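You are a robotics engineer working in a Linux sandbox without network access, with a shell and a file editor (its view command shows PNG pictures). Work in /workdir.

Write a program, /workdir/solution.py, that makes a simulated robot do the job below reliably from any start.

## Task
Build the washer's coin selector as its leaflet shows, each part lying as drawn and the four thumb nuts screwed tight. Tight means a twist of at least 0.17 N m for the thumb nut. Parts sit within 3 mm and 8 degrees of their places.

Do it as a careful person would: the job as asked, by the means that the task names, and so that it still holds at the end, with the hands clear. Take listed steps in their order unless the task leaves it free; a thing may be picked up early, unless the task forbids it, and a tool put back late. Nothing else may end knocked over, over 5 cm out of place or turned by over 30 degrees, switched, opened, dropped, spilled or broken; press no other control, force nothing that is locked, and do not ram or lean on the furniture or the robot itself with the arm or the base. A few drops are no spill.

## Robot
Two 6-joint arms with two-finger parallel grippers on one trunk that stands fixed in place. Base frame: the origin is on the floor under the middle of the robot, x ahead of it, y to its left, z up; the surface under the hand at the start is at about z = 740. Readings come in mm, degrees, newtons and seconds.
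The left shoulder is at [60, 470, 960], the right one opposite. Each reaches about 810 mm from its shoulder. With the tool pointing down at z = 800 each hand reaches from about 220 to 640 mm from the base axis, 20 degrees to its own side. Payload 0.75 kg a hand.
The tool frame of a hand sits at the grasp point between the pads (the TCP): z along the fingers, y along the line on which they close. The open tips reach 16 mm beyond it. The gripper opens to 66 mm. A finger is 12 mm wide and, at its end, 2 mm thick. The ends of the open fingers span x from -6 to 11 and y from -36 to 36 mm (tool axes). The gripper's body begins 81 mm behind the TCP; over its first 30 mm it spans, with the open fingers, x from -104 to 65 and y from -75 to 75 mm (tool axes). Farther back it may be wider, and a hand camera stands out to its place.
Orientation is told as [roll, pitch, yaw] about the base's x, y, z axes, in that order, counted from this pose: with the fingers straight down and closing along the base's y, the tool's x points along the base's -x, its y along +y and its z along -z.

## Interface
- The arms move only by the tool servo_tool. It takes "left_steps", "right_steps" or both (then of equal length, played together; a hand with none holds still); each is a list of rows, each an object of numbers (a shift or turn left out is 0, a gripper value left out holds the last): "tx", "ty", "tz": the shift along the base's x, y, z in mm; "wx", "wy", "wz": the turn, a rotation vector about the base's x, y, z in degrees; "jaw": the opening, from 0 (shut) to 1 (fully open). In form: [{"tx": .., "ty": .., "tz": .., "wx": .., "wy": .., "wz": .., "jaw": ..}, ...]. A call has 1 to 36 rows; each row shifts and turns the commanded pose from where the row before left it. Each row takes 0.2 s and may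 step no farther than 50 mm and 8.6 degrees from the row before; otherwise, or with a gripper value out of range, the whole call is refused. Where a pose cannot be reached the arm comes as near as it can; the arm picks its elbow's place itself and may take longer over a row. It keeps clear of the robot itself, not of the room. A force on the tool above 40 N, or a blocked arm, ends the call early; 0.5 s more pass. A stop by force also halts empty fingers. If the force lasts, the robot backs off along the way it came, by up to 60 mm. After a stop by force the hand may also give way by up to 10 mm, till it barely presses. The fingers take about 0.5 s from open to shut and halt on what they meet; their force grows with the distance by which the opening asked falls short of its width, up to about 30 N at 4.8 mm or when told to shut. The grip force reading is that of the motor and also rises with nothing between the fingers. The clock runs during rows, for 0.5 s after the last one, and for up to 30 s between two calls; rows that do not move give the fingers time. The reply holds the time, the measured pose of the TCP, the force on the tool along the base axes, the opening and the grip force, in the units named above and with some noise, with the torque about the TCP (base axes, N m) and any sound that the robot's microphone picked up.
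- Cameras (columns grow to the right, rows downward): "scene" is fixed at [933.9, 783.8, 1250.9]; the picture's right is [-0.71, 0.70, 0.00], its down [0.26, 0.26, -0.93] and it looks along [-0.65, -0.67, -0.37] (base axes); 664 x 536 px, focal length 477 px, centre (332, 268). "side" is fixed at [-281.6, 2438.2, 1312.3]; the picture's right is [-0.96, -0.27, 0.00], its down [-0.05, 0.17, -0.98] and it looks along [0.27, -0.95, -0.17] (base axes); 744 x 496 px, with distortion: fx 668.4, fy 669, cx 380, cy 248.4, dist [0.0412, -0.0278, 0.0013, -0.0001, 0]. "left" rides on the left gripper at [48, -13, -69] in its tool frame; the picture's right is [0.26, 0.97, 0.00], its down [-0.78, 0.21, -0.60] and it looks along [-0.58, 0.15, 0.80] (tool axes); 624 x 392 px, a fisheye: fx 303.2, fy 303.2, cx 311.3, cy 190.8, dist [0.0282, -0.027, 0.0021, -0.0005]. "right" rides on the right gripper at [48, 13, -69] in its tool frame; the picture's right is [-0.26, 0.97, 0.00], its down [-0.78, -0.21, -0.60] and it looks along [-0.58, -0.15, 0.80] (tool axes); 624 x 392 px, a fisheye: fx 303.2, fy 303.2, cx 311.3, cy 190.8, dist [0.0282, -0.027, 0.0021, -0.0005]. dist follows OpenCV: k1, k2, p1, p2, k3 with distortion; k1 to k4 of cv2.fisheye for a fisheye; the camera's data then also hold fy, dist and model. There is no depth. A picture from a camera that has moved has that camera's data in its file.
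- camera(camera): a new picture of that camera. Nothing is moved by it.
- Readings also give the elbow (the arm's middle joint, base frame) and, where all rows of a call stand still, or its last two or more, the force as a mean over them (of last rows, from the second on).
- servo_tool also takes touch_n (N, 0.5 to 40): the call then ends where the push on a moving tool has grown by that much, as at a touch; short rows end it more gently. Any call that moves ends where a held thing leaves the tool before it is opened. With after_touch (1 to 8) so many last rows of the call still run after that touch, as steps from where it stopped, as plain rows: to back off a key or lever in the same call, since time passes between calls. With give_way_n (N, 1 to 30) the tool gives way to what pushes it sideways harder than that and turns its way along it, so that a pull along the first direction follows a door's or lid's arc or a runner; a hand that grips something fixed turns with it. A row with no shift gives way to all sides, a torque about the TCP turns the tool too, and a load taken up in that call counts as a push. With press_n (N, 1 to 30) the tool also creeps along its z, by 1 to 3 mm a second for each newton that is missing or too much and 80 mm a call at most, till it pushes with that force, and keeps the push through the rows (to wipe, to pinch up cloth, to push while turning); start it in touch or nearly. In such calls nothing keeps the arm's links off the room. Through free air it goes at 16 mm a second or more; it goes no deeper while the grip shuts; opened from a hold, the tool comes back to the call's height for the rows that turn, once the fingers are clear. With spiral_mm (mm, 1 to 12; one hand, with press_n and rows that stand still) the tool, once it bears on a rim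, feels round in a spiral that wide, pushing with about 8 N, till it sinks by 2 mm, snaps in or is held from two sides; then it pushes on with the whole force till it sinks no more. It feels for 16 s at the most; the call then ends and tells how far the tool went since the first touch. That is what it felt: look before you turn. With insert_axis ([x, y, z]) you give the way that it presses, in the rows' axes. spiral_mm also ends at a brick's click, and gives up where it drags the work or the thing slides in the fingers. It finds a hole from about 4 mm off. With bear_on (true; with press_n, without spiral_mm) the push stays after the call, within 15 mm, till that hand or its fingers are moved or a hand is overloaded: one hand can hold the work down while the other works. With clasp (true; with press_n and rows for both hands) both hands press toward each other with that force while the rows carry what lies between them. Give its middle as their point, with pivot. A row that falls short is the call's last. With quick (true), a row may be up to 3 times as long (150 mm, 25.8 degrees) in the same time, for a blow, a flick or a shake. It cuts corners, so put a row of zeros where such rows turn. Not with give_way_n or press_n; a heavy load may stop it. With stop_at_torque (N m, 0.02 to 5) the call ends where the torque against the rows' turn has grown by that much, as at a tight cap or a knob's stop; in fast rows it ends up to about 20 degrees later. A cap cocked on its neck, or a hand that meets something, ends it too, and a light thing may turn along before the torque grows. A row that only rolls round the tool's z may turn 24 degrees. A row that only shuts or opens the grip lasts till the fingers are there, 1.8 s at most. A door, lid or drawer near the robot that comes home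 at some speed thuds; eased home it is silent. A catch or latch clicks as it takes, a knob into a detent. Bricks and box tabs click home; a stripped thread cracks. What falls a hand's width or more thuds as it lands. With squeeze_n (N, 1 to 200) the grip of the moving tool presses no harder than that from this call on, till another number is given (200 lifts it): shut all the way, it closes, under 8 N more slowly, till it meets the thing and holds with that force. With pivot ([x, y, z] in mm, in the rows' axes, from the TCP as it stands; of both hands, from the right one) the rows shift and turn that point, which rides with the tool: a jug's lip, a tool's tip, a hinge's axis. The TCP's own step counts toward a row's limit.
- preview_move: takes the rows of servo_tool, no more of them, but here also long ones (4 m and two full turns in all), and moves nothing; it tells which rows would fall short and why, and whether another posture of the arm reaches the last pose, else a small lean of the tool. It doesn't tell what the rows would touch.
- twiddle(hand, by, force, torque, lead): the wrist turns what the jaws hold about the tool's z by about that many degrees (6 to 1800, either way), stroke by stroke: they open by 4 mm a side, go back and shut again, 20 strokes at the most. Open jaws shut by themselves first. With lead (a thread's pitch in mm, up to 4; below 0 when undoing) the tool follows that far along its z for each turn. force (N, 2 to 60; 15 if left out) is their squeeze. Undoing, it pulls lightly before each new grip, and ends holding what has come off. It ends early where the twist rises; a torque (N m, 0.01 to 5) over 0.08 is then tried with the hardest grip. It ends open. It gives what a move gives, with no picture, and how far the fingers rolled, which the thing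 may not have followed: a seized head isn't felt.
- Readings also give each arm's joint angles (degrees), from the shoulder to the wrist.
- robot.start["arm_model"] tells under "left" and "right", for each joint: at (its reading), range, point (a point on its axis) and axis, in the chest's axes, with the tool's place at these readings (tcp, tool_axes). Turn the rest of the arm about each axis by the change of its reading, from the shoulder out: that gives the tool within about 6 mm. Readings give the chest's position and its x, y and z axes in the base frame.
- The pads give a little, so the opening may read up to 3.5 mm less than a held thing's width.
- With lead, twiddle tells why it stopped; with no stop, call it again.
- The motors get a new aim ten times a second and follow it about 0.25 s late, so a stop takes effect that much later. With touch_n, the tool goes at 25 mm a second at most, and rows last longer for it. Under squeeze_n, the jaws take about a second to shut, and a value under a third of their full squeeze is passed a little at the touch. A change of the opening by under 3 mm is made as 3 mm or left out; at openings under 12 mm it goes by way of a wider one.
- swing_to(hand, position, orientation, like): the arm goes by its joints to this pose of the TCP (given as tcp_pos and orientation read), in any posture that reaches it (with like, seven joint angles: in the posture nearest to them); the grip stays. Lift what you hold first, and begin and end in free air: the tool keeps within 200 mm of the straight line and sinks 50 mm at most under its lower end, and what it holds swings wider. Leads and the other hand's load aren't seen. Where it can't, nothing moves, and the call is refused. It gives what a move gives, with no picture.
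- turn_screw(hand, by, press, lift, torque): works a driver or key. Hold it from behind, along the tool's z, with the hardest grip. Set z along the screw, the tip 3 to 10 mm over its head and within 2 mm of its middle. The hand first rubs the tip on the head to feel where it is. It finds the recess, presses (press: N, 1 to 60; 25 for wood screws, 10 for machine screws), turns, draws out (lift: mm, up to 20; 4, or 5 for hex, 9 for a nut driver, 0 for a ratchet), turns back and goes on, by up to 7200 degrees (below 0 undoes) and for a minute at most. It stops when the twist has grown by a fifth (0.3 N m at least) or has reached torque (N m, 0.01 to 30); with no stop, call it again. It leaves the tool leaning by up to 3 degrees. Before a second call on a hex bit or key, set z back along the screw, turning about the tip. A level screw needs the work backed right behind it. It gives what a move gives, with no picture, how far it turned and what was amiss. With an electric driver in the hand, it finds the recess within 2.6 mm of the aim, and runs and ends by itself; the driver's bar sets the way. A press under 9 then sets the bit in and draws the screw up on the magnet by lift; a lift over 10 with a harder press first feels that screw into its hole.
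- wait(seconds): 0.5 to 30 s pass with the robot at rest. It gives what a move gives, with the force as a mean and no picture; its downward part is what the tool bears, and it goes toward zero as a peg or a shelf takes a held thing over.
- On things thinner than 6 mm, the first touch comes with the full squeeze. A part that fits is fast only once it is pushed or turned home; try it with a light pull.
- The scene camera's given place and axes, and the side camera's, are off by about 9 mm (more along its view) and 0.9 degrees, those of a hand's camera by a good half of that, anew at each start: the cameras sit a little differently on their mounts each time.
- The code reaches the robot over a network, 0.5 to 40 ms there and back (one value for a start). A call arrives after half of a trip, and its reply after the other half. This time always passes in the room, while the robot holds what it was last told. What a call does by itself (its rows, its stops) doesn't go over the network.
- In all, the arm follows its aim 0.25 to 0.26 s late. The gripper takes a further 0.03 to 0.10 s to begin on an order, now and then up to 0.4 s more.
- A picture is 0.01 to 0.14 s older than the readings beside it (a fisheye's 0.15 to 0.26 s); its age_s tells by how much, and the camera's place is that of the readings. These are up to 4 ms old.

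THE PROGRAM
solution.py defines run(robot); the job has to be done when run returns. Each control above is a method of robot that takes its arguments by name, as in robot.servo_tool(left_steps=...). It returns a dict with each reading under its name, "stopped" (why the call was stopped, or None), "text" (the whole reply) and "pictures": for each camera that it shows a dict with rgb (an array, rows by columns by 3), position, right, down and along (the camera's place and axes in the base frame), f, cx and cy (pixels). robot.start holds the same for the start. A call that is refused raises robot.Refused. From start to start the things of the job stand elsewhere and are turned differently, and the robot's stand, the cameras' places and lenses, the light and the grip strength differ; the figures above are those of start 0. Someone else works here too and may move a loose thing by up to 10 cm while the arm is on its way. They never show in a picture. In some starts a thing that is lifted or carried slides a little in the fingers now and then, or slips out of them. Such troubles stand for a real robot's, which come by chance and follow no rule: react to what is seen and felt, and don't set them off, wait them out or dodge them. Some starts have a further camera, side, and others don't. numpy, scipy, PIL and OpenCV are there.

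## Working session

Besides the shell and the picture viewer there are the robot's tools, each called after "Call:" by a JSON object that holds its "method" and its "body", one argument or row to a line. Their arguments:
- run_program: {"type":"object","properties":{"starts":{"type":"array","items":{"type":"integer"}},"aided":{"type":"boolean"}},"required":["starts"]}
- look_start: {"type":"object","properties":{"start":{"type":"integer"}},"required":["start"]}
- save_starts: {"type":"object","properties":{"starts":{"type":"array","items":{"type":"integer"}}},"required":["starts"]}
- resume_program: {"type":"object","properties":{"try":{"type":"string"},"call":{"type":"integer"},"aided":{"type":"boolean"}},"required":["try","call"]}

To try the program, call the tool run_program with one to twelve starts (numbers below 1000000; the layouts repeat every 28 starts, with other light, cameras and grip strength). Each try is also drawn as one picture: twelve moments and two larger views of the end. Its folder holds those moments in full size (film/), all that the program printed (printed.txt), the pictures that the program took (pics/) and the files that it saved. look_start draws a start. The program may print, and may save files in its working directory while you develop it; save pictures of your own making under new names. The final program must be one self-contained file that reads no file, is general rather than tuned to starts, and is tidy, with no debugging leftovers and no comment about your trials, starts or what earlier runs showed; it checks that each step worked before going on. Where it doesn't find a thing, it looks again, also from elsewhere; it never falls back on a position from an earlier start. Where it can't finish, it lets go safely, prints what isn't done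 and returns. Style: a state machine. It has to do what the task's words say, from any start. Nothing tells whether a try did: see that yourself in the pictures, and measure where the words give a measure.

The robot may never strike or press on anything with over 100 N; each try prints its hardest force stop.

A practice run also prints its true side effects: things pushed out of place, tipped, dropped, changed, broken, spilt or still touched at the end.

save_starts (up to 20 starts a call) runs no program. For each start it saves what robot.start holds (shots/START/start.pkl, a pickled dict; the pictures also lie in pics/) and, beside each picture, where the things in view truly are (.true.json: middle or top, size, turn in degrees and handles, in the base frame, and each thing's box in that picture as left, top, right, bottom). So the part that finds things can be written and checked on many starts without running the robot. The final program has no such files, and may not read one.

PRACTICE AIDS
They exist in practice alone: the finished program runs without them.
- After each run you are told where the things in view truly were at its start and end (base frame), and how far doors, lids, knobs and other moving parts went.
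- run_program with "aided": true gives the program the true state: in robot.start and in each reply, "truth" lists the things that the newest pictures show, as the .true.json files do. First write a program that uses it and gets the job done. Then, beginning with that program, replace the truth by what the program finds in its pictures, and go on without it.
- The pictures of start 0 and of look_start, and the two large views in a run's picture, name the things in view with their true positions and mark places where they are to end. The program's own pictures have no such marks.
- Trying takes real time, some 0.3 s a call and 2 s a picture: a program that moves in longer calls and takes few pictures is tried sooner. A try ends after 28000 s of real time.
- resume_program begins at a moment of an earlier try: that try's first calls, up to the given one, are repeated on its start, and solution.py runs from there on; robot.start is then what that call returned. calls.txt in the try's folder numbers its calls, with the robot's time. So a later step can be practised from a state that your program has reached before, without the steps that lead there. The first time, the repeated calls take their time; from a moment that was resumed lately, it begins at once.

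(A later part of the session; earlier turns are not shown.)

```bash
cd /workdir && ls runs | tail -15; for d in $(ls -d runs/041*); do echo "== $d"; if [ -f $d/printed.txt ]; then cat $d/printed.txt | cut -c1-170; else ls $d | head -20; fi; done
```

```text
039_start139
040_start118
040_start129
041_start140313
041_start164829
041_start258805
041_start461816
041_start528028
041_start536338
041_start624922
041_start638240
041_start654702
041_start690874
041_start839703
041_start942728
== runs/041_start140313
The magnet does not sit in its place and is fitted again.
A nut is tight: it has taken twists of 0.40 and 0.34 N m.
A nut is tight: it has taken twists of 0.34 and 0.30 N m.
A nut is tight: it has taken twists of 0.36 and 0.36 N m.
A nut is tight: it has taken twists of 0.27 and 0.29 N m.
The coin selector is built.
== runs/041_start164829
A nut is tight: it has taken twists of 0.33 and 0.34 N m.
A nut is tight: it has taken twists of 0.38 and 0.34 N m.
A nut is tight: it has taken twists of 0.30 and 0.35 N m.
A nut is tight: it has taken twists of 0.31 and 0.23 N m.
The coin selector is built.
== runs/041_start258805
A nut is tight: it has taken twists of 0.33 and 0.31 N m.
A nut is tight: it has taken twists of 0.31 and 0.26 N m.
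A nut is tight: it has taken twists of 0.21 and 0.21 N m.
A nut is tight: it has taken twists of 0.27 and 0.28 N m.
The coin selector is built.
== runs/041_start461816
A nut is tight: it has taken twists of 0.30 and 0.28 N m.
A nut is tight: it has taken twists of 0.24 and 0.27 N m.
A nut is tight: it has taken twists of 0.24 and 0.23 N m.
A nut is tight: it has taken twists of 0.20 and 0.19 N m.
The coin selector is built.
== runs/041_start528028
A nut is tight: it has taken twists of 0.38 and 0.32 N m.
A nut is tight: it has taken twists of 0.34 and 0.31 N m.
A nut is tight: it has taken twists of 0.36 and 0.33 N m.
A nut is tight: it has taken twists of 0.24 and 0.24 N m.
The coin selector is built.
== runs/041_start536338
A nut is tight: it has taken twists of 0.29 and 0.29 N m.
The nut has slipped out of the fingers.
A nut is tight: it has taken twists of 0.27 and 0.27 N m.
A nut is tight: it has taken twists of 0.29 and 0.27 N m.
A nut is tight: it has taken twists of 0.33 and 0.32 N m.
The coin selector is built.
== runs/041_start624922
The long ramp has slipped out of the fingers.
A nut is tight: it has taken twists of 0.39 and 0.42 N m.
A nut is tight: it has taken twists of 0.41 and 0.44 N m.
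A nut is tight: it has taken twists of 0.38 and 0.36 N m.
A nut is tight: it has taken twists of 0.25 and 0.30 N m.
The coin selector is built.
== runs/041_start638240
A nut is tight: it has taken twists of 0.29 and 0.34 N m.
A nut is tight: it has taken twists of 0.33 and 0.33 N m.
A nut is tight: it has taken twists of 0.34 and 0.34 N m.
A nut is tight: it has taken twists of 0.22 and 0.22 N m.
The coin selector is built.
== runs/041_start654702
A move was stopped: it found no way there; nothing moved
A nut is tight: it has taken twists of 0.40 and 0.36 N m.
A nut is tight: it has taken twists of 0.39 and 0.35 N m.
A nut is tight: it has taken twists of 0.26 and 0.25 N m.
A nut is tight: it has taken twists of 0.39 and 0.36 N m.
The coin selector is built.
== runs/041_start690874
A nut is tight: it has taken twists of 0.29 and 0.24 N m.
A nut is tight: it has taken twists of 0.25 and 0.27 N m.
A nut is tight: it has taken twists of 0.30 and 0.23 N m.
A nut is tight: it has taken twists of 0.28 and 0.28 N m.
The coin selector is built.
== runs/041_start839703
The spacer has slipped out of the fingers.
A move was stopped: stopped in row 4 (left hand): the force on the tool passed its limit at 40 N (the readings are from after the stop); the commanded pose is now the mea
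A nut is tight: it has taken twists of 0.29 and 0.32 N m.
A nut is tight: it has taken twists of 0.27 and 0.26 N m.
A nut is tight: it has taken twists of 0.30 and 0.26 N m.
A nut is tight: it has taken twists of 0.19 and 0.19 N m.
The coin selector is built.
== runs/041_start942728
A nut is tight: it has taken twists of 0.25 and 0.24 N m.
A nut is tight: it has taken twists of 0.22 and 0.19 N m.
A nut is tight: it has taken twists of 0.22 and 0.23 N m.
A nut is tight: it has taken twists of 0.22 and 0.22 N m.
The coin selector is built.
```

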